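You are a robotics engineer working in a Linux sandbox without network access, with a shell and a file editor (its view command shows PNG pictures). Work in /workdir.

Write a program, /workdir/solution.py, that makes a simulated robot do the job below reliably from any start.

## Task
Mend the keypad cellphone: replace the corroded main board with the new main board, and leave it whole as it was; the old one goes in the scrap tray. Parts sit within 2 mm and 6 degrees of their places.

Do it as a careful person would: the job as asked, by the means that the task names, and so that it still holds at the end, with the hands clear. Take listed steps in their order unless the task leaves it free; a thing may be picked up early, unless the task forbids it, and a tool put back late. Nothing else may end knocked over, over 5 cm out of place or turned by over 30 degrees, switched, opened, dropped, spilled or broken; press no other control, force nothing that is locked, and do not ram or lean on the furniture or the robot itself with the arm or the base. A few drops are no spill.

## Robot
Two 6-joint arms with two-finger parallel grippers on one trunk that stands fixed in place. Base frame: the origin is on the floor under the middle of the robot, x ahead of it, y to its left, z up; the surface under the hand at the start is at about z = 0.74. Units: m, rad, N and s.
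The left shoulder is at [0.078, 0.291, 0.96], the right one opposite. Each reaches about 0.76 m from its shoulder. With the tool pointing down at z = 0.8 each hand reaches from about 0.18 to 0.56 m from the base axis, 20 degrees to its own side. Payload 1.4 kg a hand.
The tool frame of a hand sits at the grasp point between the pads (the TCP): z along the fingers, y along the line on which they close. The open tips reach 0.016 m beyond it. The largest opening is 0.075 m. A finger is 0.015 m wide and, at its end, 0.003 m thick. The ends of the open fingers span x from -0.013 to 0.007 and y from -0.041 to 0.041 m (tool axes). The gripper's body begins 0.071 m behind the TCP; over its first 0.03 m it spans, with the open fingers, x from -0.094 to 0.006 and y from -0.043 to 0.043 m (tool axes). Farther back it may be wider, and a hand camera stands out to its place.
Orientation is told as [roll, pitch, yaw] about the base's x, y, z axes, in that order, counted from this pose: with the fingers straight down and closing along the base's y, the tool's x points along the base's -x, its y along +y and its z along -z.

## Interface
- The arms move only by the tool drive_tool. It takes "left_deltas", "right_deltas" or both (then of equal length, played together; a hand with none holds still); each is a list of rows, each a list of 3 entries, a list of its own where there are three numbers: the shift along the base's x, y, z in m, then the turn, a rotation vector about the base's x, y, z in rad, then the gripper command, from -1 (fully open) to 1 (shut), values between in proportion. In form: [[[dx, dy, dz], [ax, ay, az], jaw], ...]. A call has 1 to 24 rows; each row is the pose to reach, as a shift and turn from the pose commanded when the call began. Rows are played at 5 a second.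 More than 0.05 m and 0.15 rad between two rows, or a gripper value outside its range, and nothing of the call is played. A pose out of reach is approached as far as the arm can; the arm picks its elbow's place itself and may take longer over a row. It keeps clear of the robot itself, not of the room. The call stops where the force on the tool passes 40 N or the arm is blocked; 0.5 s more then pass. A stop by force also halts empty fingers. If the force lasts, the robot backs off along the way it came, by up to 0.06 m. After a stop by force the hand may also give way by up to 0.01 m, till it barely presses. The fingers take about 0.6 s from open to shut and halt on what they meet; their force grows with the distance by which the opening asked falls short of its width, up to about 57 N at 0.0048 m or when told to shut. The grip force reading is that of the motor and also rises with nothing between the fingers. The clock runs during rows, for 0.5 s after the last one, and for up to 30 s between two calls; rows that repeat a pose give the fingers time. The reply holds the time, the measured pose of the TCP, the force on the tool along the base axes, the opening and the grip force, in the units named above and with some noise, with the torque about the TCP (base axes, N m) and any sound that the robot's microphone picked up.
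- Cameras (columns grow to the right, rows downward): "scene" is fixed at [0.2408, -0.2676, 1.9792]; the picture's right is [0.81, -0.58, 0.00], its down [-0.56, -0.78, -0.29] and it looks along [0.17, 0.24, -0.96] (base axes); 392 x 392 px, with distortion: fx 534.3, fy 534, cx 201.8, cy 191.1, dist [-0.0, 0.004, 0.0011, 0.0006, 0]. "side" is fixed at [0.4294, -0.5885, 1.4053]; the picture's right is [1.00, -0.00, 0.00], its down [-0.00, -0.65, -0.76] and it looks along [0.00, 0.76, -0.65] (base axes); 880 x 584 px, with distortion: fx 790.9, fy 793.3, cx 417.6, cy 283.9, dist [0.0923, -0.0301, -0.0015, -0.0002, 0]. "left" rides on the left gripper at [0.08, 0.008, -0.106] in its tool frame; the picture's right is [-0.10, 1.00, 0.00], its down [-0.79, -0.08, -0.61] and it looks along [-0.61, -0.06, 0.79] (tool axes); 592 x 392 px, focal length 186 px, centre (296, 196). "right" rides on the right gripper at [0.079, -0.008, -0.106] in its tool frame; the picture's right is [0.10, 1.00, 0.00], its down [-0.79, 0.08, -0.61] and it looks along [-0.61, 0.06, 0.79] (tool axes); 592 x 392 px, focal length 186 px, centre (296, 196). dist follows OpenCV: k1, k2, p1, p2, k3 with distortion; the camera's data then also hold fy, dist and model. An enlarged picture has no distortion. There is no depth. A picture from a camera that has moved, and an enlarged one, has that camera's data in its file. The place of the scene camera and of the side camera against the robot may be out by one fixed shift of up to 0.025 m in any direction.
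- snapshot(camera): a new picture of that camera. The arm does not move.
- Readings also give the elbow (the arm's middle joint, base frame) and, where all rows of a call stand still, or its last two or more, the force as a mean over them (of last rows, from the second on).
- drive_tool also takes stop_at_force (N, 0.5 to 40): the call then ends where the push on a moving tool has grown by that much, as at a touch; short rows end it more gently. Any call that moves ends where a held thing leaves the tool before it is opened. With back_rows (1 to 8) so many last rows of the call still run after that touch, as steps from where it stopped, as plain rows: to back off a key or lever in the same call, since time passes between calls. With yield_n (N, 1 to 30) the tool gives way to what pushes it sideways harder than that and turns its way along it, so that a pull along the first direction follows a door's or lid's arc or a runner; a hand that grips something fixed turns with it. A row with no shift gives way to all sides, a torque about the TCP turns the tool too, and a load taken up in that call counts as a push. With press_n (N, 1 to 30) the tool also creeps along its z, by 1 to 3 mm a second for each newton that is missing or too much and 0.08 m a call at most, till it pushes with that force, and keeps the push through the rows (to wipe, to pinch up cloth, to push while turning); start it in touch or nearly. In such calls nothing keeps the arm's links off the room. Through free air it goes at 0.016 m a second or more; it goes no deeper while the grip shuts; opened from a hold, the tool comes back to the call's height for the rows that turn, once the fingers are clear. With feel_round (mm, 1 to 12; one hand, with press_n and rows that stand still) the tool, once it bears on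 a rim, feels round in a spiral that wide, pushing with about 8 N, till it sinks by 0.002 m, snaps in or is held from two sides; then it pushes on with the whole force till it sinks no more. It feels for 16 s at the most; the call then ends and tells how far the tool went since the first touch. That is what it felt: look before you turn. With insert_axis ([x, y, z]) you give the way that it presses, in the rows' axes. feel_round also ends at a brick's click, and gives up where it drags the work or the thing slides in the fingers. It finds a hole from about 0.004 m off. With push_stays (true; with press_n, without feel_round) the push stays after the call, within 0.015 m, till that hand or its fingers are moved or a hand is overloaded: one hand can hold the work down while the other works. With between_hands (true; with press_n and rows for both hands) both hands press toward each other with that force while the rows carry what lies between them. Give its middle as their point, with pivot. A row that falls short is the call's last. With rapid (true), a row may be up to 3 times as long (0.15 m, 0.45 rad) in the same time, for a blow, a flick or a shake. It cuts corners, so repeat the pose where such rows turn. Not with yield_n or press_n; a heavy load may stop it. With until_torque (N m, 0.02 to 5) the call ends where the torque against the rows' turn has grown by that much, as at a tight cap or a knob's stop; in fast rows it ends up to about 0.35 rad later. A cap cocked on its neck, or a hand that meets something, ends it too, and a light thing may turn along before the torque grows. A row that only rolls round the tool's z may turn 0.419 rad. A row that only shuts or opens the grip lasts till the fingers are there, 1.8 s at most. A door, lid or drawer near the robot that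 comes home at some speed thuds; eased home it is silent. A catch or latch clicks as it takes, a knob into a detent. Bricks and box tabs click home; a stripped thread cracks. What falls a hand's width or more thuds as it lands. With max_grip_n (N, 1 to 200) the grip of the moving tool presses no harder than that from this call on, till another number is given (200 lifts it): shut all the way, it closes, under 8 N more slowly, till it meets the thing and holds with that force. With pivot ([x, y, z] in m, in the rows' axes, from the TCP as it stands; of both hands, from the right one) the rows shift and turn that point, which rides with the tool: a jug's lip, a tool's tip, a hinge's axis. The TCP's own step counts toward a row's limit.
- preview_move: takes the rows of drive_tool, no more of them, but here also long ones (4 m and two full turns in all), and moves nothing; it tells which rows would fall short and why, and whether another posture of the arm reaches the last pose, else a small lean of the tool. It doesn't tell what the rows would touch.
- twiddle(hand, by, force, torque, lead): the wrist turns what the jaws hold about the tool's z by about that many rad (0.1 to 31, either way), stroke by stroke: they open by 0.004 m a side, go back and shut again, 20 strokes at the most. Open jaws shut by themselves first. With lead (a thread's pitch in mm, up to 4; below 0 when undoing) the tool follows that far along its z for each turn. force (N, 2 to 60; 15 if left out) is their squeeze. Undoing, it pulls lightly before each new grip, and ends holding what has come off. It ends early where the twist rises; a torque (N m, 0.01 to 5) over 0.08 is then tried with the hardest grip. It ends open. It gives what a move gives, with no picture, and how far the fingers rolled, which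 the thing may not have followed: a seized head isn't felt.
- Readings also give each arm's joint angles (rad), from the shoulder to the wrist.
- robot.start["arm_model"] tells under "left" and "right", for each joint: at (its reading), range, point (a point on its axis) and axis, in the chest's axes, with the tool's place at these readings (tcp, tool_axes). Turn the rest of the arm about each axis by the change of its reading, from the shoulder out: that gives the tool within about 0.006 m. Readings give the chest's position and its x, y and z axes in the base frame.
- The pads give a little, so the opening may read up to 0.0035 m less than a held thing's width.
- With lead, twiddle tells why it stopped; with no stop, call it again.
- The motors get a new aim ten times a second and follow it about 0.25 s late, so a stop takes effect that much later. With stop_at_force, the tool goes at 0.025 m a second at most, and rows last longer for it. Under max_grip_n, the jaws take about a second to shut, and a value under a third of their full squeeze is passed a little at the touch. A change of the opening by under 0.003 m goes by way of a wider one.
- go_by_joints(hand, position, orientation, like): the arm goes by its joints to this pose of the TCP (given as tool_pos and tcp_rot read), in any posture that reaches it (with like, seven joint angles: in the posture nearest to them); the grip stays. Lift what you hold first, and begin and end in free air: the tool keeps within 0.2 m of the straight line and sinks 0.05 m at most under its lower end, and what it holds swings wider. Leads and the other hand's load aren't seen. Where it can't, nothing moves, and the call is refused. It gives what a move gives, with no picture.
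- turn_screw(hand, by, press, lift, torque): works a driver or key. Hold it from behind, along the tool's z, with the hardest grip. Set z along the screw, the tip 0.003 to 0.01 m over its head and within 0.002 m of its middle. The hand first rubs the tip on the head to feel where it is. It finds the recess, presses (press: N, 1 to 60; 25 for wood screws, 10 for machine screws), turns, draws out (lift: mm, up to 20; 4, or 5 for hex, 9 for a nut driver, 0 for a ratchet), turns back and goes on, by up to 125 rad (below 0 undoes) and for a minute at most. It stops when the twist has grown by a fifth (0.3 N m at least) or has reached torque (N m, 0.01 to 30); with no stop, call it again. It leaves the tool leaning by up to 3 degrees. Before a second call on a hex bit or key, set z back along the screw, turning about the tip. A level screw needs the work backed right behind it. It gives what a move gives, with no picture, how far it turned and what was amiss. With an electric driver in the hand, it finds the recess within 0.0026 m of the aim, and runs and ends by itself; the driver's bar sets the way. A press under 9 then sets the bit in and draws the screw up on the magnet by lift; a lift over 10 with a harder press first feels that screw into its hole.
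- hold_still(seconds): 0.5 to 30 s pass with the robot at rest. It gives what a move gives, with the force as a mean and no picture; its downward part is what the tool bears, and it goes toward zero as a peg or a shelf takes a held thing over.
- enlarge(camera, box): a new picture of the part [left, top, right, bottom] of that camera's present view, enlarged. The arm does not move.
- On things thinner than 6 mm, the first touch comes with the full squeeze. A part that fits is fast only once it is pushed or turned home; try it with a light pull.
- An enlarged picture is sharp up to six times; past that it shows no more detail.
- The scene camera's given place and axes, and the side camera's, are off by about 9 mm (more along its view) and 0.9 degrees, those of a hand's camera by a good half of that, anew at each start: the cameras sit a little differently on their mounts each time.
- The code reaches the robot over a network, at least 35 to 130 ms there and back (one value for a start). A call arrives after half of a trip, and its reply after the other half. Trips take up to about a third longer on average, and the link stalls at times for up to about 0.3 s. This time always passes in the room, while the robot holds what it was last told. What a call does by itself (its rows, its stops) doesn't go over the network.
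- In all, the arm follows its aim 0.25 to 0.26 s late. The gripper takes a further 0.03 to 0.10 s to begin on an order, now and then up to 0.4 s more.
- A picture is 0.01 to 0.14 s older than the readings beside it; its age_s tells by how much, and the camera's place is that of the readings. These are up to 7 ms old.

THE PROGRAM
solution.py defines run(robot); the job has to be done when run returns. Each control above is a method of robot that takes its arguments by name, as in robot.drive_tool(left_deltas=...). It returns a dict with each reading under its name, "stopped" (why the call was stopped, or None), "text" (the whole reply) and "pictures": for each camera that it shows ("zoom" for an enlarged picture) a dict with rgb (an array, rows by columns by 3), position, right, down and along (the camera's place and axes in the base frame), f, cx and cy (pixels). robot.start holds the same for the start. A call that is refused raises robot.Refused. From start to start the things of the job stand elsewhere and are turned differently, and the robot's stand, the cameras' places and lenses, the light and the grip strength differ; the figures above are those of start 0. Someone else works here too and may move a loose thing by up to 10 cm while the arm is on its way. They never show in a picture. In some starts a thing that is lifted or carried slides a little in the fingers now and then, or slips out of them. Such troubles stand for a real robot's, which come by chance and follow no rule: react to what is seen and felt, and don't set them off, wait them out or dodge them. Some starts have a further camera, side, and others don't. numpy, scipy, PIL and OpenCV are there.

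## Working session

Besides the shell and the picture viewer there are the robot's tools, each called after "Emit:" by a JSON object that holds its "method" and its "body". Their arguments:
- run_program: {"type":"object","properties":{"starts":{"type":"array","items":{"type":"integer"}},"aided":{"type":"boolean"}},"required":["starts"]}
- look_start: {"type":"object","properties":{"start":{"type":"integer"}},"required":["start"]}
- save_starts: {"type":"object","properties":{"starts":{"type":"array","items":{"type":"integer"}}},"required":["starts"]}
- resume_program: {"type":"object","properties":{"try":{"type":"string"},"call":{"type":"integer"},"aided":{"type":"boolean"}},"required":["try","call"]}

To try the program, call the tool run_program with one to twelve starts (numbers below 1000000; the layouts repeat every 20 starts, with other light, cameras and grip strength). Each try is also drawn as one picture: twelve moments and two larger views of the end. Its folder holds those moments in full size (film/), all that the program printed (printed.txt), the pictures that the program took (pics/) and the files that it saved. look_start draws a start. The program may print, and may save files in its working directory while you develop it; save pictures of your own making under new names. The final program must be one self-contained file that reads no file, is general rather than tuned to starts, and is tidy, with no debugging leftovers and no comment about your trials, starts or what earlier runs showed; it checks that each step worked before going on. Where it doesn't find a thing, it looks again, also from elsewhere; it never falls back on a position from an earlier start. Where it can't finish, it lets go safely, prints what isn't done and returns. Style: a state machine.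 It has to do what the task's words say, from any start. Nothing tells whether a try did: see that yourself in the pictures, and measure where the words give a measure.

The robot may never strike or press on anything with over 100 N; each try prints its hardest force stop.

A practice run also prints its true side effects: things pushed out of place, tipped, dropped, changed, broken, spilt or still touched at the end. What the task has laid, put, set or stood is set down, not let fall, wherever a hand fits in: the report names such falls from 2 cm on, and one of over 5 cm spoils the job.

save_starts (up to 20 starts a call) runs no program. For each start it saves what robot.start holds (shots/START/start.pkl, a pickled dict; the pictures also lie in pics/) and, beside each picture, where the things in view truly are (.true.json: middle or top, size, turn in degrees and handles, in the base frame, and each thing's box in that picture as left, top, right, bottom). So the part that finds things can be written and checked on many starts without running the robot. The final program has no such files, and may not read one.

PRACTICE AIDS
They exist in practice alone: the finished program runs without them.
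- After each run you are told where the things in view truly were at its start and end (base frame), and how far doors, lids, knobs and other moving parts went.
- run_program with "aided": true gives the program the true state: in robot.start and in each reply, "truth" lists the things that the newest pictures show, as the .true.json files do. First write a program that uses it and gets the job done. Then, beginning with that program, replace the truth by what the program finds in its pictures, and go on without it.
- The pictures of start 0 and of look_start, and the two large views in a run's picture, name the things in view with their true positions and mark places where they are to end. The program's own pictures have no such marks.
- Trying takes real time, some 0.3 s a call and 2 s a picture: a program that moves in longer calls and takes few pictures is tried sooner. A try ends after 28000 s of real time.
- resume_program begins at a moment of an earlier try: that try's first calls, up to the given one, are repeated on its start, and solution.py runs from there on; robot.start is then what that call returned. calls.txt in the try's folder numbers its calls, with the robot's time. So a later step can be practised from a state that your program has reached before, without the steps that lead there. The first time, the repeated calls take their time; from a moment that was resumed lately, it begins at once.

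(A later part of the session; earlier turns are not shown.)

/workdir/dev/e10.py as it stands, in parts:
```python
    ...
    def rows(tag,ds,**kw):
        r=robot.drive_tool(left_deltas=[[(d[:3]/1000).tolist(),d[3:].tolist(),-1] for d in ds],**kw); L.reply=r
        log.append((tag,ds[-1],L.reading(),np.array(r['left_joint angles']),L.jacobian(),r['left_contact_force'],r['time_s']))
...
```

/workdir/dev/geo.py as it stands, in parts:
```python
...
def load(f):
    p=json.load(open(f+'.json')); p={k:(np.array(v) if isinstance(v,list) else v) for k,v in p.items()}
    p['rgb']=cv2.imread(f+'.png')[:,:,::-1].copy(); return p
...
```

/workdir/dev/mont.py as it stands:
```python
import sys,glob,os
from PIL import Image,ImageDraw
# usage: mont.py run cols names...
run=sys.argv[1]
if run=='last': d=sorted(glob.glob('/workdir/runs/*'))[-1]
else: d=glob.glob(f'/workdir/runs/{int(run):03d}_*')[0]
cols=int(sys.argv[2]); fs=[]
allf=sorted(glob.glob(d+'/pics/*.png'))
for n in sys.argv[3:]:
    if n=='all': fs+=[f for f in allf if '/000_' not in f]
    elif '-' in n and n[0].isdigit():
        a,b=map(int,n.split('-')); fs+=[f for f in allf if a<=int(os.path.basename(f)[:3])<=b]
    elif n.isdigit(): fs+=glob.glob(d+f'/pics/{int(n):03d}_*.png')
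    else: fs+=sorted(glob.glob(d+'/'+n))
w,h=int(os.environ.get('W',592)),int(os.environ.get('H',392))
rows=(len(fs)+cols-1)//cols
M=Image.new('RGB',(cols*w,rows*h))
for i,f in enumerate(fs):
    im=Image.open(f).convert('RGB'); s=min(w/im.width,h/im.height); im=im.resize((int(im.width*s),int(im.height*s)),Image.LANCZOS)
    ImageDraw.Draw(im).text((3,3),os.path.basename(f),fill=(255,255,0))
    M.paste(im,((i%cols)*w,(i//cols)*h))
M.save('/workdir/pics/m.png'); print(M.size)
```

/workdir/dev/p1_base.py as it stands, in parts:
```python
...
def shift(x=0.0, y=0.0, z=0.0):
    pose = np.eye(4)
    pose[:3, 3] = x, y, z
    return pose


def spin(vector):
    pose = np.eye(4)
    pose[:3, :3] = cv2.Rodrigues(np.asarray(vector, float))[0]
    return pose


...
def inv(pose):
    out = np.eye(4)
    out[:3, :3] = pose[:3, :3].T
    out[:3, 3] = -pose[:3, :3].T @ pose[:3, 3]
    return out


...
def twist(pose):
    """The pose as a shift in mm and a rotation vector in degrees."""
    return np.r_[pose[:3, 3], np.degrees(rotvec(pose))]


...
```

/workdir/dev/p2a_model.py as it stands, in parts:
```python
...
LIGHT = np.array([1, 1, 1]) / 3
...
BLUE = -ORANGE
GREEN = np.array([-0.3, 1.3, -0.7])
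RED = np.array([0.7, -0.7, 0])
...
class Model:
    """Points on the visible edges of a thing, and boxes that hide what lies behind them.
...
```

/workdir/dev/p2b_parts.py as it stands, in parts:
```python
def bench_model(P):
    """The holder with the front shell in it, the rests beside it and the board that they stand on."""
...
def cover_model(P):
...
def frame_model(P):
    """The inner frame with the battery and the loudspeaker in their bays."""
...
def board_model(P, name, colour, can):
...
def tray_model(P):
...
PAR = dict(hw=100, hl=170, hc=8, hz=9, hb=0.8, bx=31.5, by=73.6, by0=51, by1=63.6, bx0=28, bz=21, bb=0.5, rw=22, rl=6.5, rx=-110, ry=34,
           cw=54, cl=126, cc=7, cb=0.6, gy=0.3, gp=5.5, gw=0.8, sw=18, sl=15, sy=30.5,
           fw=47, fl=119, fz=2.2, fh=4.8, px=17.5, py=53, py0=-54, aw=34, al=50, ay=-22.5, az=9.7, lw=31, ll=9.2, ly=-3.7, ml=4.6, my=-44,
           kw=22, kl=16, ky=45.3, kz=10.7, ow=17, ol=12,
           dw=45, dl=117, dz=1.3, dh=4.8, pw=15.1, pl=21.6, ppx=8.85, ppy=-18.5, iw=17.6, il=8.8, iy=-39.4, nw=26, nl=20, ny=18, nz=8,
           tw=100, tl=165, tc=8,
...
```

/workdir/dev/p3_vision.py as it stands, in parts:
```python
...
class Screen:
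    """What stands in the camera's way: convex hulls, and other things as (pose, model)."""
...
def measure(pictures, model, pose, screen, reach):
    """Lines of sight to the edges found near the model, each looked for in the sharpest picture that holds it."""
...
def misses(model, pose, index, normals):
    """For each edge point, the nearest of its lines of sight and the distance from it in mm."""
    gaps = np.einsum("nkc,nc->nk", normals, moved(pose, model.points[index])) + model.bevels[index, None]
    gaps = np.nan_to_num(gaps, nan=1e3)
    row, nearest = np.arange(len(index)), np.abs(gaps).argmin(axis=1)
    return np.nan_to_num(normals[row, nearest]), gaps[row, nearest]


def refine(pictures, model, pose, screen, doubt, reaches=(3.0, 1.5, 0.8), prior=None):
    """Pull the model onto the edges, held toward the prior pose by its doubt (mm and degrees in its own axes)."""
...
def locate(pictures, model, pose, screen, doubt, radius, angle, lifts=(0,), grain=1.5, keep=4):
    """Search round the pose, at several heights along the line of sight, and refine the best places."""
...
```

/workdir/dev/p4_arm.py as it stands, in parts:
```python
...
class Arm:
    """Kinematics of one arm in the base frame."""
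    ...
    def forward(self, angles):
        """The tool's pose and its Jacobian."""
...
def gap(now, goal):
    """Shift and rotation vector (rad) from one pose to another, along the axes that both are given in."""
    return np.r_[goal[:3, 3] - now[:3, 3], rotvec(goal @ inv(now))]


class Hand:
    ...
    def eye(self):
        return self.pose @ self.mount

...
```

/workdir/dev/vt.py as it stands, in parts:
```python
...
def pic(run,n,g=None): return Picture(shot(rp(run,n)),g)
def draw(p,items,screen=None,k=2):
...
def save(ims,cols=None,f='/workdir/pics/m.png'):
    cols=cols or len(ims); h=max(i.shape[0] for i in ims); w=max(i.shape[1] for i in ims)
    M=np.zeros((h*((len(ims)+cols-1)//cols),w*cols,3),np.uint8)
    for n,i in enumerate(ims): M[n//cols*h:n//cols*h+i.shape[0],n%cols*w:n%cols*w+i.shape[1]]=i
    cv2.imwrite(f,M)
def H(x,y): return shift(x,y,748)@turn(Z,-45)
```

```bash
cd /workdir/dev; cat > a1.py <<'E'
from vt import *
import pickle
log=pickle.load(open(glob.glob('/workdir/runs/013*/**/log.pkl',recursive=True)[0],'rb'))
J=log[0][4]; print(J)
c=np.zeros(6); q0=log[0][3][Arm.JOINTS]; p0=log[0][2]
for tag,d,p,q,Jn,F,t in log:
    c+=d; qc=np.linalg.solve(J,c); dq=q[Arm.JOINTS]-q0
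    g=gap(p0,p); dq2=np.linalg.solve(J,g)
    print(f'{tag:4s}{t:6.1f}',c[:3].round(1),g[:3].round(1),'q',(dq2*1000).round(1),'lag',((qc-dq2)*1000).round(0),F)
E
python3 a1.py
```

```text
[[-206.28 -117.35 -208.77 -226.35   56.36   31.08]
 [-457.66   41.99   74.69   80.98  156.38  -31.18]
 [  -0.   -480.42 -234.96   16.61  -40.04    0.41]
 [   0.      0.34    0.34    0.34    0.94   -0.01]
 [   0.      0.94    0.94    0.94   -0.34    0.  ]
 [  -1.      0.      0.      0.      0.01    1.  ]]
0      5.5 [0. 0. 0.] [0. 0. 0.] q [-0. -0. -0.  0.  0.  0.] lag [0. 0. 0. 0. 0. 0.] [-2.7, 2.1, 0.5]
zd     6.2 [ 0.   0.  -1.5] [ 0.3 -0.2 -0.9] q [ 0.   0.8  1.9 -3.7 -0.4  0. ] lag [-0. -2.  7. -4.  0. -0.] [-0.8, 0.5, 0.5]
zd     7.0 [ 0.  0. -3.] [-0.4 -0.4 -1.6] q [  1.   -4.6  15.4 -10.8   0.    1. ] lag [-1.  2.  2. -4. -0. -1.] [0.6, -0.4, 0.2]
zd     7.8 [ 0.   0.  -4.5] [-1.5 -0.2 -4.9] q [ 1.1  2.7 14.8 -9.4 -0.6  1.2] lag [ -1.  -7.  11. -13.   1.  -1.] [4.6, -1.5, 0.0]
zd     8.5 [ 0.  0. -6.] [-2.3  0.3 -9. ] q [  1.3   4.9  26.8 -17.8   1.1   1.3] lag [ -1. -11.   8. -12.  -1.  -1.] [1.6, -0.7, -0.1]
zd     9.3 [ 0.   0.  -7.5] [ -2.2   0.3 -10.1] q [  1.2   5.1  30.8 -22.    1.1   1.2] lag [ -1. -12.  13. -15.  -1.  -1.] [1.8, 0.3, 0.1]
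zd    10.1 [ 0.  0. -9.] [ -2.6   0.3 -13.1] q [  1.6   0.3  52.3 -37.8   1.5   1.6] lag [-2. -9.  0. -6. -2. -2.] [2.8, -0.6, 0.4]
zd    11.0 [  0.    0.  -10.5] [ -3.6   0.3 -15.9] q [  1.5  -1.   66.5 -46.3  -0.8   1.5] lag [-2. -9. -5. -5.  1. -2.] [-8.1, 4.1, -1.0]
zd    11.8 [  0.   0. -12.] [ -2.6   0.1 -16.5] q [  1.4   0.5  65.8 -50.6  -0.3   1.4] lag [ -1. -12.   4.  -8.   0.  -1.] [5.6, -1.4, -0.1]
zd    12.5 [  0.    0.  -13.5] [ -3.2   0.9 -18.4] q [  0.3   1.7  71.2 -52.8  -0.4   0.3] lag [ -0. -14.   8. -13.   0.  -0.] [-11.4, 4.0, -0.4]
zd    13.3 [  0.   0. -15.] [ -2.2   0.1 -19.2] q [  1.2  -4.1  85.3 -67.8  -0.2   1.2] lag [ -1. -10.   2.  -6.   0.  -1.] [3.0, -0.1, 0.0]
zd    14.1 [  0.    0.  -16.5] [ -2.6   0.2 -20.4] q [  0.9  -2.4  87.  -68.6  -1.2   0.9] lag [ -1. -13.   9. -12.   1.  -1.] [2.6, -0.2, 0.2]
zd    14.8 [  0.   0. -18.] [ -2.9   0.3 -22.9] q [  1.   -8.7 109.5 -84.7  -1.2   0.9] lag [-1. -8. -4. -3.  1. -1.] [1.4, -0.7, 0.5]
zu    15.6 [  0.    0.  -16.5] [ -3.3   0.4 -22.7] q [  1.6  -9.5 110.1 -83.1   0.6   1.6] lag [ -2.  -6. -14.   2.  -1.  -2.] [3.1, -0.8, 0.3]
zu    16.5 [  0.   0. -15.] [ -2.1   0.3 -19.8] q [  0.9  -8.3  95.9 -75.5   0.2   0.9] lag [-1. -6. -8.  2. -0. -1.] [10.8, -3.4, -0.6]
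zu    17.3 [  0.    0.  -13.5] [ -2.4   0.3 -18.7] q [  1.1 -10.9  96.6 -73.6   0.2   1.1] lag [ -1.  -2. -18.   8.  -0.  -1.] [5.6, -1.2, -0.3]
zu    18.1 [  0.   0. -12.] [ -2.1   0.  -16. ] q [  1.4  -3.5  71.2 -55.7   0.2   1.4] lag [-1. -8. -1. -3. -0. -1.] [-2.2, 2.3, -0.9]
zu    19.1 [  0.    0.  -10.5] [ -0.8   0.9 -12.8] q [ -0.9  -7.4  65.8 -52.1   0.8   1.1] lag [ 1. -2. -5.  1. -1. -1.] [11.6, -3.7, -0.6]
zu    19.9 [ 0.  0. -9.] [ -2.2   0.3 -13.5] q [  0.7  -2.3  59.2 -44.4  -0.7   0.7] lag [-1. -6. -7.  0.  1. -1.] [-0.6, 0.5, 0.0]
zu    20.6 [ 0.   0.  -7.5] [-1.4 -0.7 -8.3] q [  2.2  -7.   47.1 -35.6  -0.1   0.2] lag [-2. -0. -3. -1.  0. -0.] [-1.2, 1.1, -2.2]
zu    21.4 [ 0.  0. -6.] [-1.5  0.  -8.7] q [  1.4  -4.3  43.3 -31.9   1.2   1.4] lag [-1. -1. -8.  3. -1. -1.] [-0.2, 0.5, -0.2]
zu    22.1 [ 0.   0.  -4.5] [-0.4 -0.3 -5. ] q [  1.1  -2.7  25.2 -20.7   0.9   1.1] lag [-1. -2.  1. -1. -1. -1.] [-2.1, 1.6, -0.3]
zu    22.9 [ 0.  0. -3.] [-1.2 -0.8 -3.2] q [  2.5  -8.4  29.3 -19.1   0.9   2.5] lag [ -3.   6. -12.   4.  -1.  -3.] [-4.4, 1.3, -1.7]
zu    23.6 [ 0.   0.  -1.5] [-1.3 -0.1 -1.6] q [ 0.9 -5.8 18.1 -8.8 -0.5  0.9] lag [-1.  4. -9.  1.  1. -1.] [-4.2, 1.3, -0.9]
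zu    24.6 [0. 0. 0.] [-0.3 -0.3  1. ] q [ 0.9  1.4 -6.7  6.2  0.4  0.9] lag [-1. -1.  7. -6. -0. -1.] [-3.7, 1.4, -0.8]
w     27.1 [0. 0. 0.] [-0.2 -0.3  1. ] q [ 0.8  2.6 -9.1  7.4  0.4  0.8] lag [-1. -3.  9. -7. -0. -1.] [-2.7, 1.4, -0.4]
qp    27.9 [-1.3 -0.3 -1.5] [-2.7 -0.1 -2.5] q [  2.5  11.8 -12.6  15.6   1.5   0.5] lag [ -0. -10.  15. -14.   0.   2.] [-4.2, 1.3, -1.2]
qp    28.6 [-2.7 -0.5 -3. ] [-5.4  1.2 -6.1] q [ 1.   5.2 15.8  6.7 -0.1  8. ] lag [  3.  -1. -12.  -3.   4.  -4.] [-13.2, 4.6, -1.5]
qp    29.5 [-4.  -0.8 -4.4] [-4.7 -0.9 -4.3] q [  6.5  15.1 -12.1  20.8   5.9   8.4] lag [ -0.  -9.  18. -15.   0.  -2.] [-3.0, 1.5, 1.8]
qp    30.2 [-5.4 -1.1 -5.9] [-6.5 -0.3 -8. ] q [ 7.4 17.7 -2.2 18.2  8.4  9.2] lag [  1. -10.  10. -10.  -0.  -1.] [-2.6, 1.5, -0.4]
qp    31.0 [-6.7 -1.3 -7.4] [-7.9 -0.7 -9.4] q [  8.8  25.8 -12.   28.    7.8  10.6] lag [  1. -16.  22. -18.   2.  -1.] [1.2, 0.4, -0.2]
qp    31.8 [-8.1 -1.6 -8.9] [-10.8  -0.5 -13.5] q [12.1 22.2 11.1 20.1 13.4 13.8] lag [ -0. -10.   1.  -8.  -1.  -2.] [-9.0, 3.1, -0.3]
qp    32.5 [ -9.4  -1.9 -10.3] [ -9.1  -1.1 -10.8] q [11.3 17.5  9.5 16.6 10.9 13.1] lag [ 3. -4.  5. -3.  3.  1.] [10.4, -3.2, 0.6]
qp    33.3 [-10.7  -2.2 -11.8] [-10.2  -1.5 -11.8] q [13.  22.5  3.9 22.5 11.3 12.7] lag [ 3. -6. 12. -7.  5.  3.] [10.2, -4.4, -0.3]
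qp    34.1 [-12.1  -2.4 -13.3] [-13.4  -1.9 -14.5] q [17.1 24.6 10.7 27.1 15.6 16.7] lag [ 1. -7.  7. -9.  2.  1.] [-8.9, 3.1, 0.0]
qp    34.8 [-13.4  -2.7 -14.8] [-12.9  -2.8 -14.3] q [19.  32.  -5.1 34.6 17.4 18.6] lag [  1. -12.  25. -15.   3.   1.] [-3.7, 0.7, 0.3]
qp    35.8 [-14.8  -3.  -16.2] [-14.8  -3.2 -16.5] q [21.4 37.6 -7.  40.3 18.6 20.8] lag [  1. -16.  29. -18.   3.   1.] [9.9, -2.9, -0.9]
qp    36.6 [-16.1  -3.2 -17.7] [-15.8  -4.3 -18.6] q [ 25.9  44.8 -13.3  44.5  24.4  23.4] lag [ -2. -21.  37. -21.  -0.   1.] [11.9, -3.1, -0.5]
qm    37.5 [-14.8  -3.  -16.2] [-15.   -3.2 -19.2] q [22.4 44.2 -9.5 40.3 21.6 23.8] lag [ -0. -22.  31. -18.   0.  -2.] [11.0, -4.7, -1.4]
qm    38.4 [-13.4  -2.7 -14.8] [-15.2  -3.7 -19.7] q [23.5 37.7  5.3 29.9 21.7 23. ] lag [ -4. -18.  15. -10.  -2.  -3.] [11.3, -4.7, -1.4]
qm    39.1 [-12.1  -2.4 -13.3] [-11.7  -3.9 -11.9] q [ 21.5  36.3 -24.2  44.1  21.5  23.2] lag [ -3. -18.  42. -26.  -3.  -5.] [-9.9, 4.5, -0.3]
qm    39.9 [-10.7  -2.2 -11.8] [-14.   -2.4 -18.6] q [19.  35.3  6.  27.9 17.6 20.5] lag [ -3. -19.  10. -12.  -2.  -5.] [7.5, -4.1, -0.8]
qm    40.6 [ -9.4  -1.9 -10.3] [-9.1 -4.  -9.6] q [ 18.5  32.9 -26.5  37.8  16.8  20.3] lag [ -4. -19.  41. -24.  -3.  -6.] [6.3, -2.8, -0.4]
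qm    41.4 [-8.1 -1.6 -8.9] [-11.3  -3.1 -13.2] q [18.4 23.   7.7 21.  17.1 19.2] lag [ -6. -11.   4.  -9.  -5.  -7.] [-1.6, 0.4, -1.0]
qm    42.2 [-6.7 -1.3 -7.4] [ -9.   -3.6 -11.8] q [17.5 27.1 -6.3 22.4 16.3 20.3] lag [ -7. -17.  16. -12.  -6. -10.] [8.6, -3.7, -1.1]
qm    43.0 [-5.4 -1.1 -5.9] [-6.  -3.7 -8.4] q [ 13.5  29.2 -23.8  25.6   9.4  16.4] lag [ -5. -21.  32. -18.  -1.  -8.] [12.3, -4.9, -1.0]
qm    43.8 [-4.  -0.8 -4.4] [-6.6 -2.2 -8.8] q [11.6 18.5 -1.2 15.1 11.1 16.5] lag [ -6. -13.   7.  -9.  -5. -11.] [7.2, -3.7, -0.3]
qm    44.5 [-2.7 -0.5 -3. ] [-6.7 -2.1 -8.6] q [11.5 17.1  0.8 14.5 11.1 16.4] lag [ -8. -13.   3. -11.  -7. -12.] [-2.1, 0.9, -0.5]
qm    45.3 [-1.3 -0.3 -1.5] [-3.6 -1.6 -5.2] q [ 8.1  9.2  2.1  6.3  9.6 15. ] lag [ -6.  -7.  -0.  -4.  -8. -13.] [4.2, -1.9, -0.2]
qm    46.2 [-0.  0.  0.] [-0.1 -1.  -1. ] q [  3.1  14.3 -24.7  15.9   4.9  12.1] lag [ -3. -14.  25. -16.  -5. -12.] [10.5, -4.5, 0.4]
qm    46.9 [1.3 0.3 1.5] [-0.4 -0.7 -1.1] q [ 3.   4.4 -4.8  2.8  4.5  2.9] lag [-5. -6.  3. -5. -6. -5.] [8.7, -3.4, -0.6]
qm    47.8 [2.7 0.5 3. ] [ 1.7 -1.4  2.9] q [  3.2  14.6 -41.5  22.1   5.5   3.1] lag [ -7. -19.  38. -26.  -9.  -7.] [-10.7, 3.5, -0.6]
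dith  52.5 [ 3.5 -0.8  0.2] [ 0.9 -1.4 -5.3] q [  1.4  27.8 -33.3  10.8  -1.9   1.4] lag [ -3. -19.  14. -13.  -2.  -3.] [2.8, -0.6, 0.6]
dith  57.3 [0.6 1.  2.7] [0.  1.5 1.3] q [ -2.3 -30.6  54.4 -31.4   2.    2.7] lag [-1. -1. -4. -0. -6. -6.] [12.8, -4.0, 0.1]
dith  62.1 [1.2 2.4 2.9] [-1.7  2.3 -1.8] q [ -3.7 -23.   53.1 -27.   -1.9  -2.7] lag [-3. -6. -7. -2. -2. -4.] [4.1, -1.6, -0.4]
dith  66.8 [ 3.9  4.3 -0. ] [ 1.3  4.3 -5. ] q [ -9.5   4.8  11.1 -11.4  -2.4  -7.5] lag [ -2. -14.   7.  -9.  -2.  -4.] [3.8, -1.7, -0.2]
dith  71.6 [6.  1.5 1.3] [4.3 1.  0.3] q [ -6.2  29.6 -59.3  24.2  -4.9  -4.2] lag [-2.  0. -5. -2.  1. -4.] [-6.1, 2.1, -1.1]
dith  76.4 [4.1 3.7 1.6] [ 0.7  2.  -0.5] q [-4.   0.4  1.3 -1.6 -0.1 -6. ] lag [-7. -3. -3. -6. -4. -5.] [-10.6, 4.0, -0.1]
dith  81.1 [ 2.9  3.2 -1.2] [-0.4  2.5 -6.7] q [ -4.  -16.2  58.7 -40.7   0.8  -4. ] lag [ -5.  -1. -19.   7.  -5.  -5.] [12.7, -3.4, -0.5]
dith  85.9 [ 0.6  4.3 -0.4] [-3.2  4.3 -6.9] q [ -6.  -39.7 106.5 -58.7  -0.6  -4. ] lag [ -3.  -8. -11.  -1.  -3.  -5.] [6.4, -3.2, 0.0]
```

```bash
cd /workdir/dev; cat > a1.py <<'E'
from vt import *
import pickle
log=pickle.load(open(glob.glob('/workdir/runs/013*/**/log.pkl',recursive=True)[0],'rb'))
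st=pickle.load(open('/workdir/shots/12/start.pkl','rb'))
A=Arm(st,'left')
print(log[0][3], A.low,A.high)
def ik(pose,q):
    q=q.copy()
    for i in range(20):
        n,J=A.forward(q); q+=np.linalg.solve(J,gap(n,pose))
    return q
q0=log[0][3][Arm.JOINTS]; p0=A.forward(q0)[0]; print(gap(p0,log[0][2]))
c=p0.copy()
for tag,d,p,q,Jn,F,t in log:
    c[:3,3]+=d[:3]; c[:3,:3]=spin(d[3:])[:3,:3]@c[:3,:3]
    qc=ik(c,q0); q=q[Arm.JOINTS]
    print(f'{tag:4s}',((qc-q0)*1000).round(0),((q-q0)*1000).round(0),'lag',((qc-q)*1000).round(0),F[0], gap(A.forward(q)[0],p)[:3].round(1))
E
python3 a1.py
```

```text
[0.34 1.19 0.   0.54 1.4  1.57 1.13] [-2.58 -1.54  0.03 -1.54  0.03 -2.06] [3.02 2.06 3.05 1.54 3.11 2.06]
[-0.04 -0.35 -0.26 -0.    0.   -0.  ]
0    [ 0. -0.  0. -0.  0.  0.] [0. 0. 0. 0. 0. 0.] lag [ 0. -0.  0. -0.  0.  0.] -2.7 [-0.  -0.3 -0.3]
zd   [-0. -1.  9. -7. -0.  0.] [ 2.  3. -2. -2.  0.  0.] lag [-2. -4. 11. -5. -0.  0.] -0.8 [ 0.2  0.6 -0.2]
zd   [  0.  -2.  17. -14.   0.   0.] [ 2.  3.  0. -2.  0.  0.] lag [ -2.  -5.  17. -12.   0.   0.] 0.6 [-0.1  0.2 -0.4]
zd   [ -0.  -3.  25. -21.   0.   0.] [ 2.  5. 12. -9.  0.  0.] lag [ -2.  -8.  13. -12.   0.   0.] 4.6 [-0.  -0.   0.2]
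zd   [  0.  -4.  32. -28.   0.   0.] [  2.   7.  24. -18.   0.   0.] lag [ -2. -11.   8. -10.   0.   0.] 1.6 [-0.1  0.2  0. ]
zd   [ -0.  -5.  40. -35.   0.   0.] [  2.   9.  28. -21.   0.   0.] lag [ -2. -14.  12. -14.   0.   0.] 1.8 [0.5 0.  0.9]
zd   [ -0.  -6.  47. -41.   0.  -0.] [  2.   9.  36. -30.   0.   0.] lag [ -2. -15.  11. -11.   0.  -0.] 2.8 [-0.2  0.1 -0.1]
zd   [  0.  -6.  54. -48.   0.   0.] [  3.   9.  47. -35.   0.   0.] lag [ -3. -15.   7. -13.   0.   0.] -8.1 [ 0.3  0.1 -0.2]
zd   [ -0.  -7.  61. -54.   0.   0.] [  2.   9.  50. -42.   0.   0.] lag [ -2. -16.  11. -12.   0.   0.] 5.6 [ 0.2 -0.2  0. ]
zd   [ -0.  -7.  67. -60.   0.   0.] [  2.   9.  61. -48.   0.   0.] lag [ -2. -16.   6. -12.   0.   0.] -11.4 [0.7 0.2 0.8]
zd   [ -0.  -7.  73. -66.   0.   0.] [  2.   9.  61. -55.   0.   0.] lag [ -2. -16.  12. -11.   0.   0.] 3.0 [ 0.1 -0.   0.1]
zd   [ -0.  -7.  79. -72.   0.   0.] [  2.   9.  66. -58.   0.   0.] lag [ -2. -16.  13. -14.   0.   0.] 2.6 [ 0.1 -0.1  0.1]
zd   [ -0.  -7.  85. -78.  -0.  -0.] [  2.   9.  75. -67.   0.   0.] lag [ -2. -16.  10. -11.  -0.  -0.] 1.4 [-0.1  0.  -0.1]
zu   [ -0.  -7.  79. -72.   0.   0.] [  2.   7.  80. -69.   0.   0.] lag [ -2. -14.  -1.  -3.   0.   0.] 3.1 [-0.1 -0.   0.4]
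zu   [ -0.  -7.  73. -66.   0.   0.] [  2.   5.  71. -63.   0.   0.] lag [ -2. -12.   2.  -3.   0.   0.] 10.8 [0.1 0.2 0.1]
zu   [ -0.  -7.  67. -60.   0.   0.] [  2.   5.  68. -60.   0.   0.] lag [ -2. -12.  -1.  -0.   0.   0.] 5.6 [-0.2  0.2  0.4]
zu   [ -0.  -7.  61. -54.   0.   0.] [  2.   3.  59. -51.   0.   0.] lag [ -2. -10.   2.  -3.   0.   0.] -2.2 [-0.2 -0.  -0.1]
zu   [  0.  -6.  54. -48.   0.   0.] [  0.   2.  49. -44.   0.   0.] lag [ 0. -8.  5. -4.  0.  0.] 11.6 [-0.   0.3  0.2]
zu   [ -0.  -6.  47. -41.   0.  -0.] [  2.   2.  50. -41.   0.   0.] lag [-2. -8. -3. -0.  0. -0.] -0.6 [-0.1  0.3 -0.4]
zu   [ -0.  -5.  40. -35.   0.   0.] [  3.   0.  36. -30.   0.   0.] lag [-3. -5.  4. -5.  0.  0.] -1.2 [0.1 0.  0.4]
zu   [  0.  -4.  32. -28.   0.   0.] [  2.   0.  35. -28.   0.   0.] lag [-2. -4. -3. -0.  0.  0.] -0.2 [-0.   0.2 -0.3]
zu   [ -0.  -3.  25. -21.   0.   0.] [  2.   0.  22. -18.   0.   0.] lag [-2. -3.  3. -3.  0.  0.] -2.1 [0.5 0.1 0.2]
zu   [  0.  -2.  17. -14.   0.   0.] [  3.  -2.  17. -13.   0.   0.] lag [-3. -0. -0. -1.  0.  0.] -4.4 [-0.2  0.1 -0.2]
zu   [-0. -1.  9. -7. -0.  0.] [ 2. -2. 12. -6.  0.  0.] lag [-2.  1. -3. -1. -0.  0.] -4.2 [-0.   0.1  0.1]
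zu   [ 0. -0.  0. -0.  0.  0.] [  2.   5. -12.   8.   0.   0.] lag [-2. -5. 12. -8.  0.  0.] -3.7 [-0.   0.3  0.2]
w    [ 0. -0.  0. -0.  0.  0.] [  2.   5. -12.   8.   0.   0.] lag [-2. -5. 12. -8.  0.  0.] -2.7 [0.1 0.3 0.2]
qp   [2. 2. 2. 2. 2. 2.] [  3.  12. -12.  15.   2.   0.] lag [ -1. -10.  14. -13.  -0.   2.] -4.2 [ 0.1 -0.2 -0. ]
qp   [4. 4. 4. 4. 4. 4.] [ 2.  9. 10.  8.  0.  7.] lag [ 2. -5. -6. -4.  4. -3.] -13.2 [-0.3  0.2  0.1]
qp   [6. 6. 5. 6. 6. 6.] [  7.  19. -19.  24.   5.   7.] lag [ -1. -13.  24. -18.   1.  -1.] -3.0 [-0.1  0.  -0.1]
qp   [8. 9. 7. 8. 8. 8.] [ 9. 21. -7. 20.  7.  9.] lag [ -1. -12.  14. -12.   1.  -1.] -2.6 [0.2 0.6 0. ]
qp   [10. 11.  8. 11. 10. 10.] [  9.  31. -21.  31.   7.   9.] lag [  1. -20.  29. -20.   3.   1.] 1.2 [-0.4 -0.1 -0.1]
qp   [12. 14. 10. 13. 12. 12.] [12. 26.  5. 22. 12. 13.] lag [  0. -12.   5.  -9.  -0.  -1.] -9.0 [-0.2 -0.3 -0.3]
qp   [14. 16. 11. 15. 13. 14.] [12. 26. -4. 24. 11. 13.] lag [  2. -10.  15.  -9.   2.   1.] 10.4 [ 0.1 -0.2  0.3]
qp   [16. 19. 12. 18. 15. 16.] [14. 28. -4. 26. 11. 13.] lag [ 2. -9. 16. -8.  4.  3.] 10.2 [0.1 0.1 0.2]
qp   [18. 21. 13. 20. 17. 19.] [17. 29.  3. 29. 14. 16.] lag [ 1. -8. 10. -9.  3.  3.] -8.9 [-0.5 -0.2 -0.4]
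qp   [20. 24. 13. 23. 19. 21.] [ 19.  42. -21.  43.  16.  18.] lag [  1. -18.  34. -20.   3.   3.] -3.7 [ 0.  -0.4  0.2]
qp   [22. 27. 14. 25. 21. 23.] [ 21.  43. -16.  43.  16.  20.] lag [  1. -16.  30. -18.   5.   3.] 9.9 [-0.3 -0.3 -0.4]
qp   [24. 30. 14. 28. 22. 25.] [ 26.  52. -26.  50.  21.  25.] lag [ -2. -22.  40. -22.   1.  -0.] 11.9 [-0.1 -0.  -0.5]
qm   [22. 27. 14. 25. 21. 23.] [ 23.  54. -25.  48.  19.  25.] lag [ -1. -27.  39. -23.   2.  -2.] 11.0 [0.2 0.  0. ]
qm   [20. 24. 13. 23. 19. 21.] [24. 45. -7. 34. 19. 23.] lag [ -4. -21.  20. -11.  -0.  -2.] 11.3 [-0.2  0.1 -0.3]
qm   [18. 21. 13. 20. 17. 19.] [ 23.  43. -37.  50.  21.  23.] lag [ -5. -22.  50. -30.  -4.  -4.] -9.9 [-0.1  0.3 -0.5]
qm   [16. 19. 12. 18. 15. 16.] [19. 42. -2. 31. 16. 21.] lag [ -3. -23.  14. -13.  -1.  -5.] 7.5 [ 0.2 -0.4  0.5]
qm   [14. 16. 11. 15. 13. 14.] [ 19.  40. -39.  45.  16.  21.] lag [ -5. -24.  50. -30.  -3.  -7.] 6.3 [ 0.1 -0.1 -0.1]
qm   [12. 14. 10. 13. 12. 12.] [19. 33. -9. 29. 16. 21.] lag [ -7. -19.  19. -16.  -4.  -9.] -1.6 [-0.2  0.1  0.2]
qm   [10. 11.  8. 11. 10. 10.] [ 17.  31. -12.  24.  16.  21.] lag [ -7. -20.  20. -13.  -6. -11.] 8.6 [-0.4 -0.6  0.1]
qm   [8. 9. 7. 8. 8. 8.] [ 14.  33. -32.  29.   9.  16.] lag [ -6. -24.  39. -21.  -1.  -8.] 12.3 [-0.3 -0.  -0.5]
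qm   [6. 6. 5. 6. 6. 6.] [12. 21. -5. 17.  9. 16.] lag [ -6. -15.  10. -11.  -3. -10.] 7.2 [ 0.2  0.  -0.2]
qm   [4. 4. 4. 4. 4. 4.] [12. 21. -5. 17. 11. 16.] lag [ -8. -17.   9. -13.  -7. -12.] -2.1 [-0.  -0.2  0.1]
qm   [2. 2. 2. 2. 2. 2.] [ 9. 12.  0.  8.  9. 14.] lag [ -7. -10.   2.  -6.  -7. -12.] 4.2 [0.5 0.  0.5]
qm   [-0.  0. -0.  0.  0.  0.] [  3.  17. -30.  19.   4.  11.] lag [ -3. -17.  30. -19.  -4. -11.] 10.5 [-0.  -0.3 -0.3]
qm   [-2. -2. -2. -2. -2. -2.] [ 3.  7. -9.  5.  5.  4.] lag [-5. -9.  7. -7. -7. -6.] 8.7 [-0.2 -0.4  0. ]
qm   [-4. -4. -4. -4. -4. -4.] [  3.  17. -46.  24.   5.   2.] lag [ -7. -21.  42. -28.  -9.  -6.] -10.7 [-0.1 -0.4 -0.2]
dith [ -2.   9. -20.  -2.  -4.  -2.] [  2.  31. -40.  13.  -3.   0.] lag [ -4. -22.  20. -15.  -1.  -2.] 2.8 [-0.2  0.2 -0.4]
dith [ -4. -29.  47. -30.  -4.  -4.] [ -2. -26.  49. -28.   2.   2.] lag [-2. -3. -2. -2. -6. -6.] 12.8 [ 0.4 -0.4  0.6]
dith [ -6. -27.  42. -27.  -4.  -6.] [ -4. -19.  47. -23.  -2.  -3.] lag [-2. -8. -5. -4. -2. -3.] 4.1 [ 0.2 -0.5  0.2]
dith [-12.  -8.  16. -20.  -4. -12.] [-9. 10.  2. -6. -2. -8.] lag [ -3. -18.  14. -14.  -2.  -4.] 3.8 [ 0.  -0.2  0. ]
dith [ -8.  35. -74.  27.  -4.  -8.] [ -5.  38. -77.  34.  -5.  -3.] lag [-3. -3.  3. -7.  1. -5.] -6.1 [ 0.   0.3 -0.5]
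dith [-11.  -2.  -3.  -7.  -4. -11.] [-4.  3. -5.  1.  0. -6.] lag [-7. -5.  2. -8. -4. -5.] -10.6 [-0.4 -0.2 -0.5]
dith [ -9. -16.  37. -32.  -4.  -9.] [ -4. -11.  49. -35.   0.  -3.] lag [ -5.  -5. -12.   3.  -4.  -6.] 12.7 [ 0.  -0.2 -0.1]
dith [ -9. -42.  84. -54.  -4.  -9.] [ -5. -28.  87. -49.  -2.  -5.] lag [ -4. -14.  -3.  -5.  -2.  -4.] 6.4 [0.3 0.3 0.6]
```

```bash
cd /workdir/dev
ls ../runs/*/pics | grep -v json | tr '\n' ' ' | head -c 3000; python3 mont.py 9 4 all >/dev/null; W=400 H=265 python3 mont.py 9 4 all
```

```text
../runs/002_start12/pics: 000_left.png 000_right.png 000_scene.png 000_side.png 001_zoom.png 002_zoom.png 003_zoom.png 004_zoom.png 005_zoom.png 006_zoom.png 007_zoom.png 008_zoom.png 009_zoom.png  ../runs/003_start12/pics: 000_left.png 000_right.png 000_scene.png 000_side.png 005_left.png 006_zoom.png 007_side.png 012_left.png 013_zoom.png 014_zoom.png 016_left.png 019_left.png 020_zoom.png  ../runs/004_start0/pics: 000_left.png 000_right.png 000_scene.png 000_side.png  ../runs/005_start0/pics: 000_left.png 000_right.png 000_scene.png 000_side.png 005_left.png 007_zoom.png 008_left.png 009_zoom.png 011_zoom.png 018_zoom.png 019_left.png  ../runs/006_start0/pics: 020_left.png 021_side.png 030_zoom.png 031_scene.png 032_zoom.png 035_left.png 036_zoom.png 037_zoom.png 038_zoom.png  ../runs/007_start0/pics: 040_zoom.png 041_side.png 046_zoom.png 052_zoom.png  ../runs/008_start0/pics: 041_zoom.png 042_side.png 052_zoom.png 058_zoom.png  ../runs/009_start0/pics: 059_zoom.png 060_side.png 061_scene.png 063_left.png 073_left.png 074_zoom.png 075_zoom.png 078_left.png 079_zoom.png 083_zoom.png 089_zoom.png 090_zoom.png  ../runs/010_start0/pics: 093_zoom.png 094_side.png 126_zoom.png 137_zoom.png  ../runs/011_start12/pics: 000_left.png 000_right.png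 000_scene.png 000_side.png 006_zoom.png 008_zoom.png 010_zoom.png 011_left.png 013_zoom.png  ../runs/011_start2/pics: 000_left.png 000_right.png 000_scene.png 000_side.png 006_zoom.png 008_zoom.png 010_zoom.png 011_left.png 014_zoom.png  ../runs/012_start12/pics: 000_left.png 000_right.png 000_scene.png 000_side.png 005_zoom.png 007_zoom.png 008_left.png  ../runs/013_start12/pics: 000_left.png 000_right.png 000_scene.png 000_side.png (1600, 795)
```

View /workdir/pics/m.png

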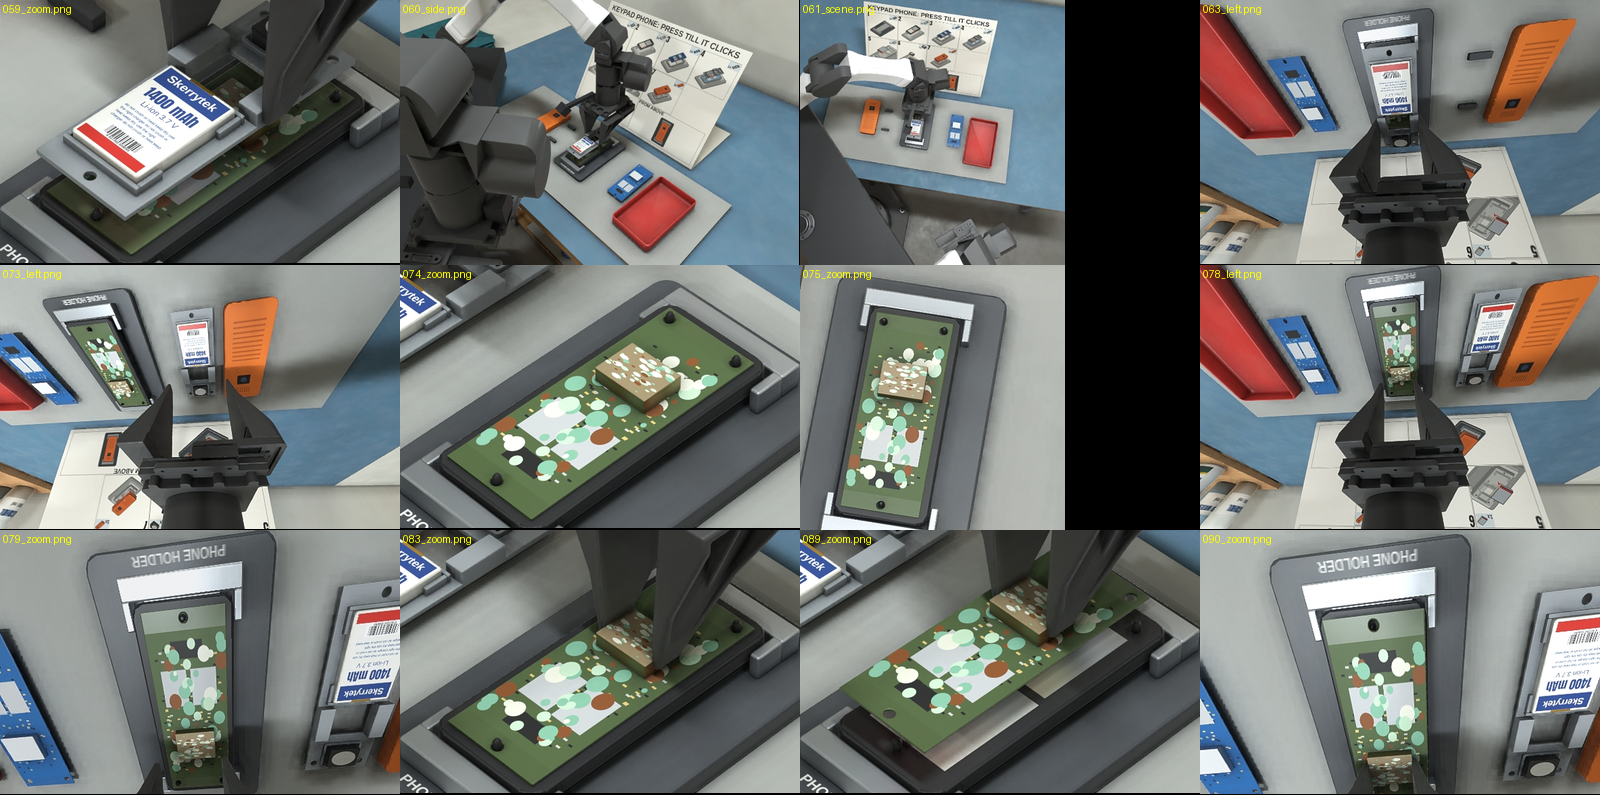

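```bash
cd /workdir/dev; cat > a2.py <<'E'
from vt import *
import pickle
sets={2:(H(503,80),range(1,10)),3:(H(503,80),[6,13,14,20]),5:(H(432,80),[7,9,11,18]),6:(H(432,80),[30,32,36,37,38]),9:(H(432,80),[74,75,79])}
ims=[]
for run,(B,ns) in sets.items():
    for n in ns:
        p=pic(run,n); im=np.clip(p.rgb,0,255).astype(np.uint8)[:,:,::-1].copy()
        im=cv2.resize(im,None,fx=300/im.shape[1],fy=300/im.shape[1],interpolation=cv2.INTER_AREA)[:220].copy()
        cv2.putText(im,f'{run}/{n} f{p.f:.0f}',(3,14),0,.5,(0,255,255),1); ims.append(im)
save(ims,5)
E
python3 a2.py
```

```text
(no output)
```

View /workdir/pics/m.png

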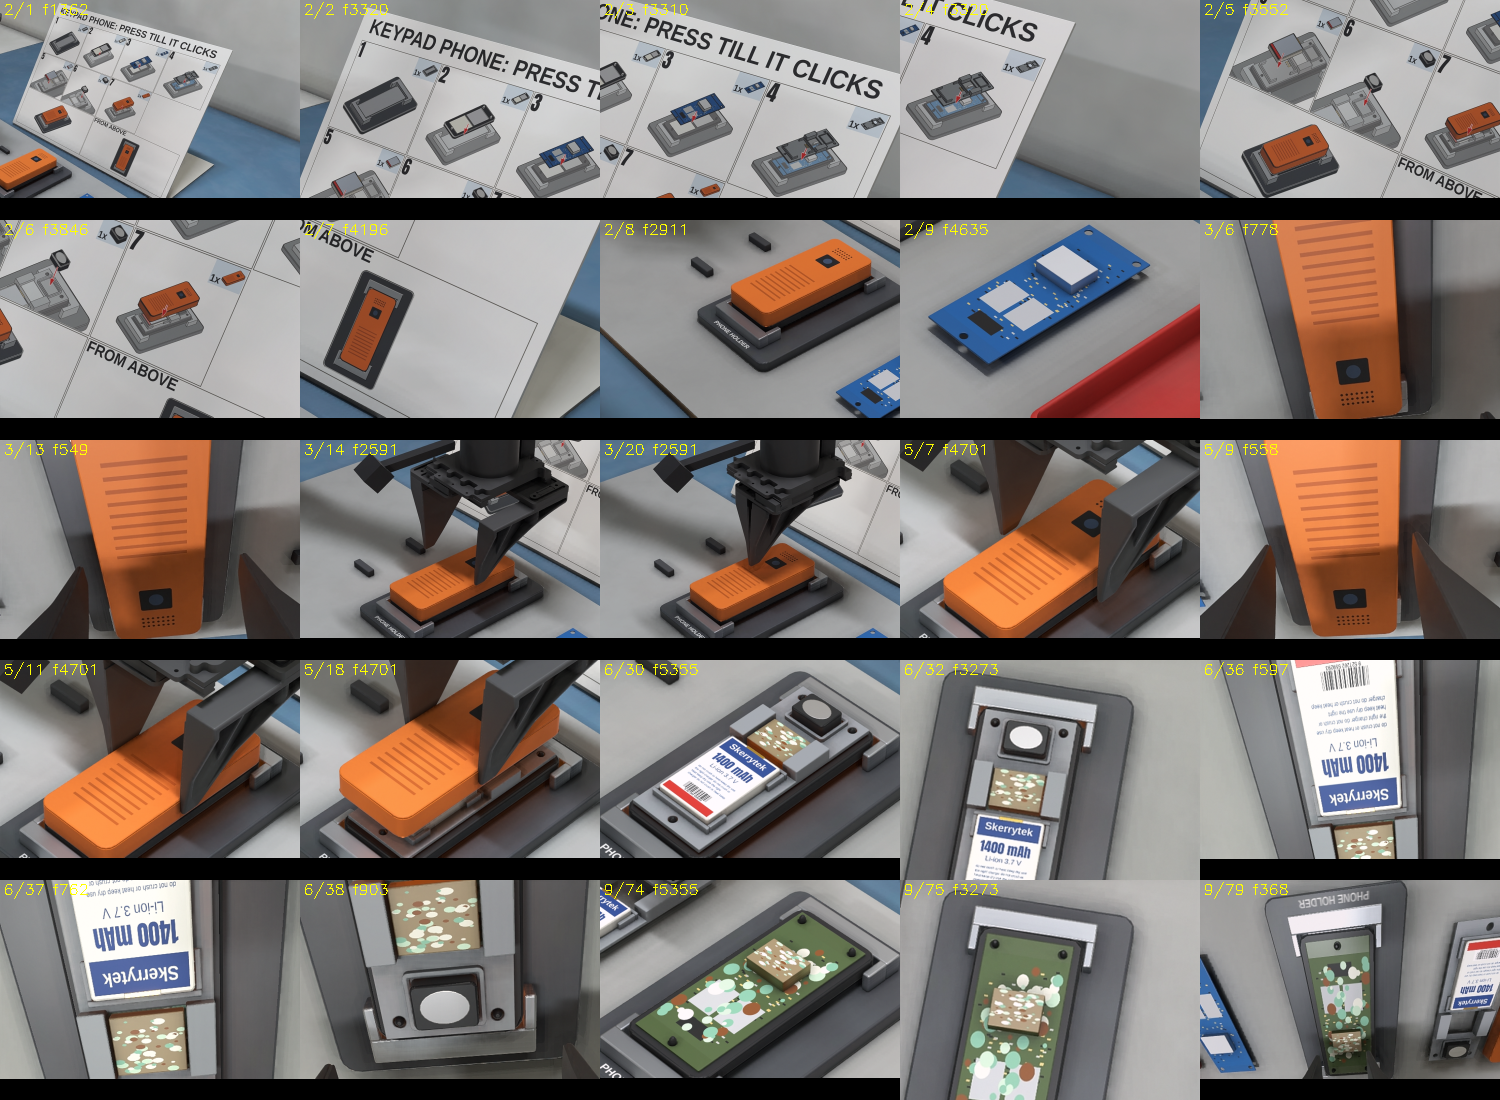

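```bash
cd /workdir/dev; cat > opt.py <<'E'
from vt import *
import pickle
def models(P):
    return dict(bench=bench_model(P),cover=cover_model(P),frame=frame_model(P),tray=tray_model(P),old=board_model(P,'o',GREEN,RED),new=board_model(P,'n',BLUE,LIGHT))
SEAT=dict(bench=shift(),cover=shift(z=24),frame=shift(z=25.3),old=shift(z=24),new=shift(135,0,8),tray=shift(255,0,0))
def union(M,names,seat=SEAT):
    u=Model('u',(100,170,24),3); rows=[]
    for n in names:
        r=M[n].rows.copy(); r[:,:3]+=seat[n][:3,3]; rows.append(r)
        u.boxes+=[(a+seat[n][:3,3],b+seat[n][:3,3]) for a,b in M[n].boxes]
    u.rows=np.vstack(rows); return u
def optimise(data,P,keys,rounds=4,reach=1.2):
    # data: list of [picture, names, pose, screen]
    for it in range(rounds):
        M=models(P); Md={}
        for k in keys:
            Q=dict(P); Q[k]+=1e-3; Md[k]=models(Q)
        n=len(keys); Hs=np.eye(n)*0.5; g=np.zeros(n); sup=[]
        for d in data:
            p,names,pose,sc=d; U=union(M,names)
            f=refine([p],U,pose,sc,(30,30,30,5,5,5),(reach,0.8)); d[2]=pose=f.pose; sup.append(f.support)
            idx,nr,noise=measure([p],U,pose,sc,reach)
            nrm,gp=misses(U,pose,idx,nr)
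            w=np.clip(1-(gp/max(reach,0.6))**2,0,1)**2/(3*noise)**2
            loc=nrm@pose[:3,:3]; A=np.c_[loc,np.radians(np.cross(U.points[idx],loc))]
            B=np.zeros((len(idx),n))
            for j,k in enumerate(keys):
                V=union(Md[k],names)
                if len(V.rows)==len(U.rows): B[:,j]=(np.sum(loc*(V.points-U.points)[idx],1)+(V.bevels-U.bevels)[idx])/1e-3
            S=np.linalg.inv(A.T*w@A+1e-3*np.eye(6)); C=B.T*w@A
            Hs+=B.T*w@B-C@S@C.T; g+=B.T@(w*gp)-C@S@(A.T@(w*gp))
        dx=-np.linalg.solve(Hs,g)
        for k,v in zip(keys,dx): P[k]=float(P[k]+np.clip(v,-1,1))+1e-5
        print(it,np.round(sup,2))
    sd=np.sqrt(np.diag(np.linalg.inv(Hs)))
    print(' '.join(f'{k}={P[k]:.2f}({s:.2f})' for k,s in zip(keys,sd)))
    return P
if __name__=='__main__':
    M=models(PAR); data=[]
    for run,B,n,names in [(2,H(503,80),8,['bench','cover']),(3,H(503,80),6,['bench','cover']),(3,H(503,80),5,['bench','cover','new','tray']),(6,H(432,80),30,['bench','frame']),(6,H(432,80),32,['bench','frame']),(6,H(432,80),35,['bench','frame']),
        (6,H(432,80),36,['bench','frame']),(6,H(432,80),37,['bench','frame']),(6,H(432,80),38,['bench','frame']),(9,H(432,80),74,['bench','old']),(9,H(432,80),75,['bench','old']),(9,H(432,80),79,['bench','old']),(2,H(503,80),9,['new'])]:
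        p=pic(run,n); U=union(M,names); pose=inv(p.pose)@B
        if names==['new']:
            f=locate([p],M['new'],pose@SEAT['new'],Screen(),(10,10,10,2,2,2),30,5); f.pose=f.pose@inv(SEAT['new'])
        else: f=locate([p],U,pose,Screen(),(10,10,10,2,2,2),30,5,lifts=(-15,0,15))
        print(run,n,round(f.support,2),f.count,twist(inv(pose)@f.pose)); data.append([p,names,f.pose,Screen()])
    pickle.dump(data,open('data.pkl','wb'))
    save([cv2.resize(draw(d[0],[(union(M,d[1]),d[2])],k=1),(400,265),interpolation=cv2.INTER_AREA) for d in data],4)
E
time python3 opt.py
```

```text
2 8 0.74 256 [15.5  -9.8  -5.18 -0.28  0.17 -0.17]
3 6 0.89 225 [  1.61 -12.22  13.53  -1.5   -2.28  -1.15]
3 5 0.81 675 [  1.59 -11.63  13.28  -1.97  -2.29  -1.18]
6 30 0.8 257 [ 9.96 -8.42  9.28  0.26  0.6  -0.54]
6 32 0.93 319 [-18.22 -14.17   9.81   0.75   1.13   0.36]
6 35 0.91 384 [ 2.07  0.25 -4.82 -0.54  1.1   0.  ]
6 36 0.97 162 [ 1.94  0.64 -5.25 -0.37  0.95  0.09]
6 37 0.93 125 [ 1.58  1.99 -5.54 -0.26  1.1   0.13]
6 38 0.74 141 [ 1.91  1.09 -5.17 -0.76  0.98 -0.17]
9 74 0.63 227 [ 2.2  -0.51 -0.53  0.88  0.36 -0.99]
9 75 0.75 275 [-18.44 -13.29   7.44   0.57   0.36   0.42]
9 79 0.69 292 [ 1.76  0.7  -5.7  -0.75  0.6   0.04]
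2 9 0.72 176 [ 12.    -5.59 -11.91  -0.18  -0.93  -0.26]
real	0m9.211s
user	0m8.950s
sys	0m0.597s
```

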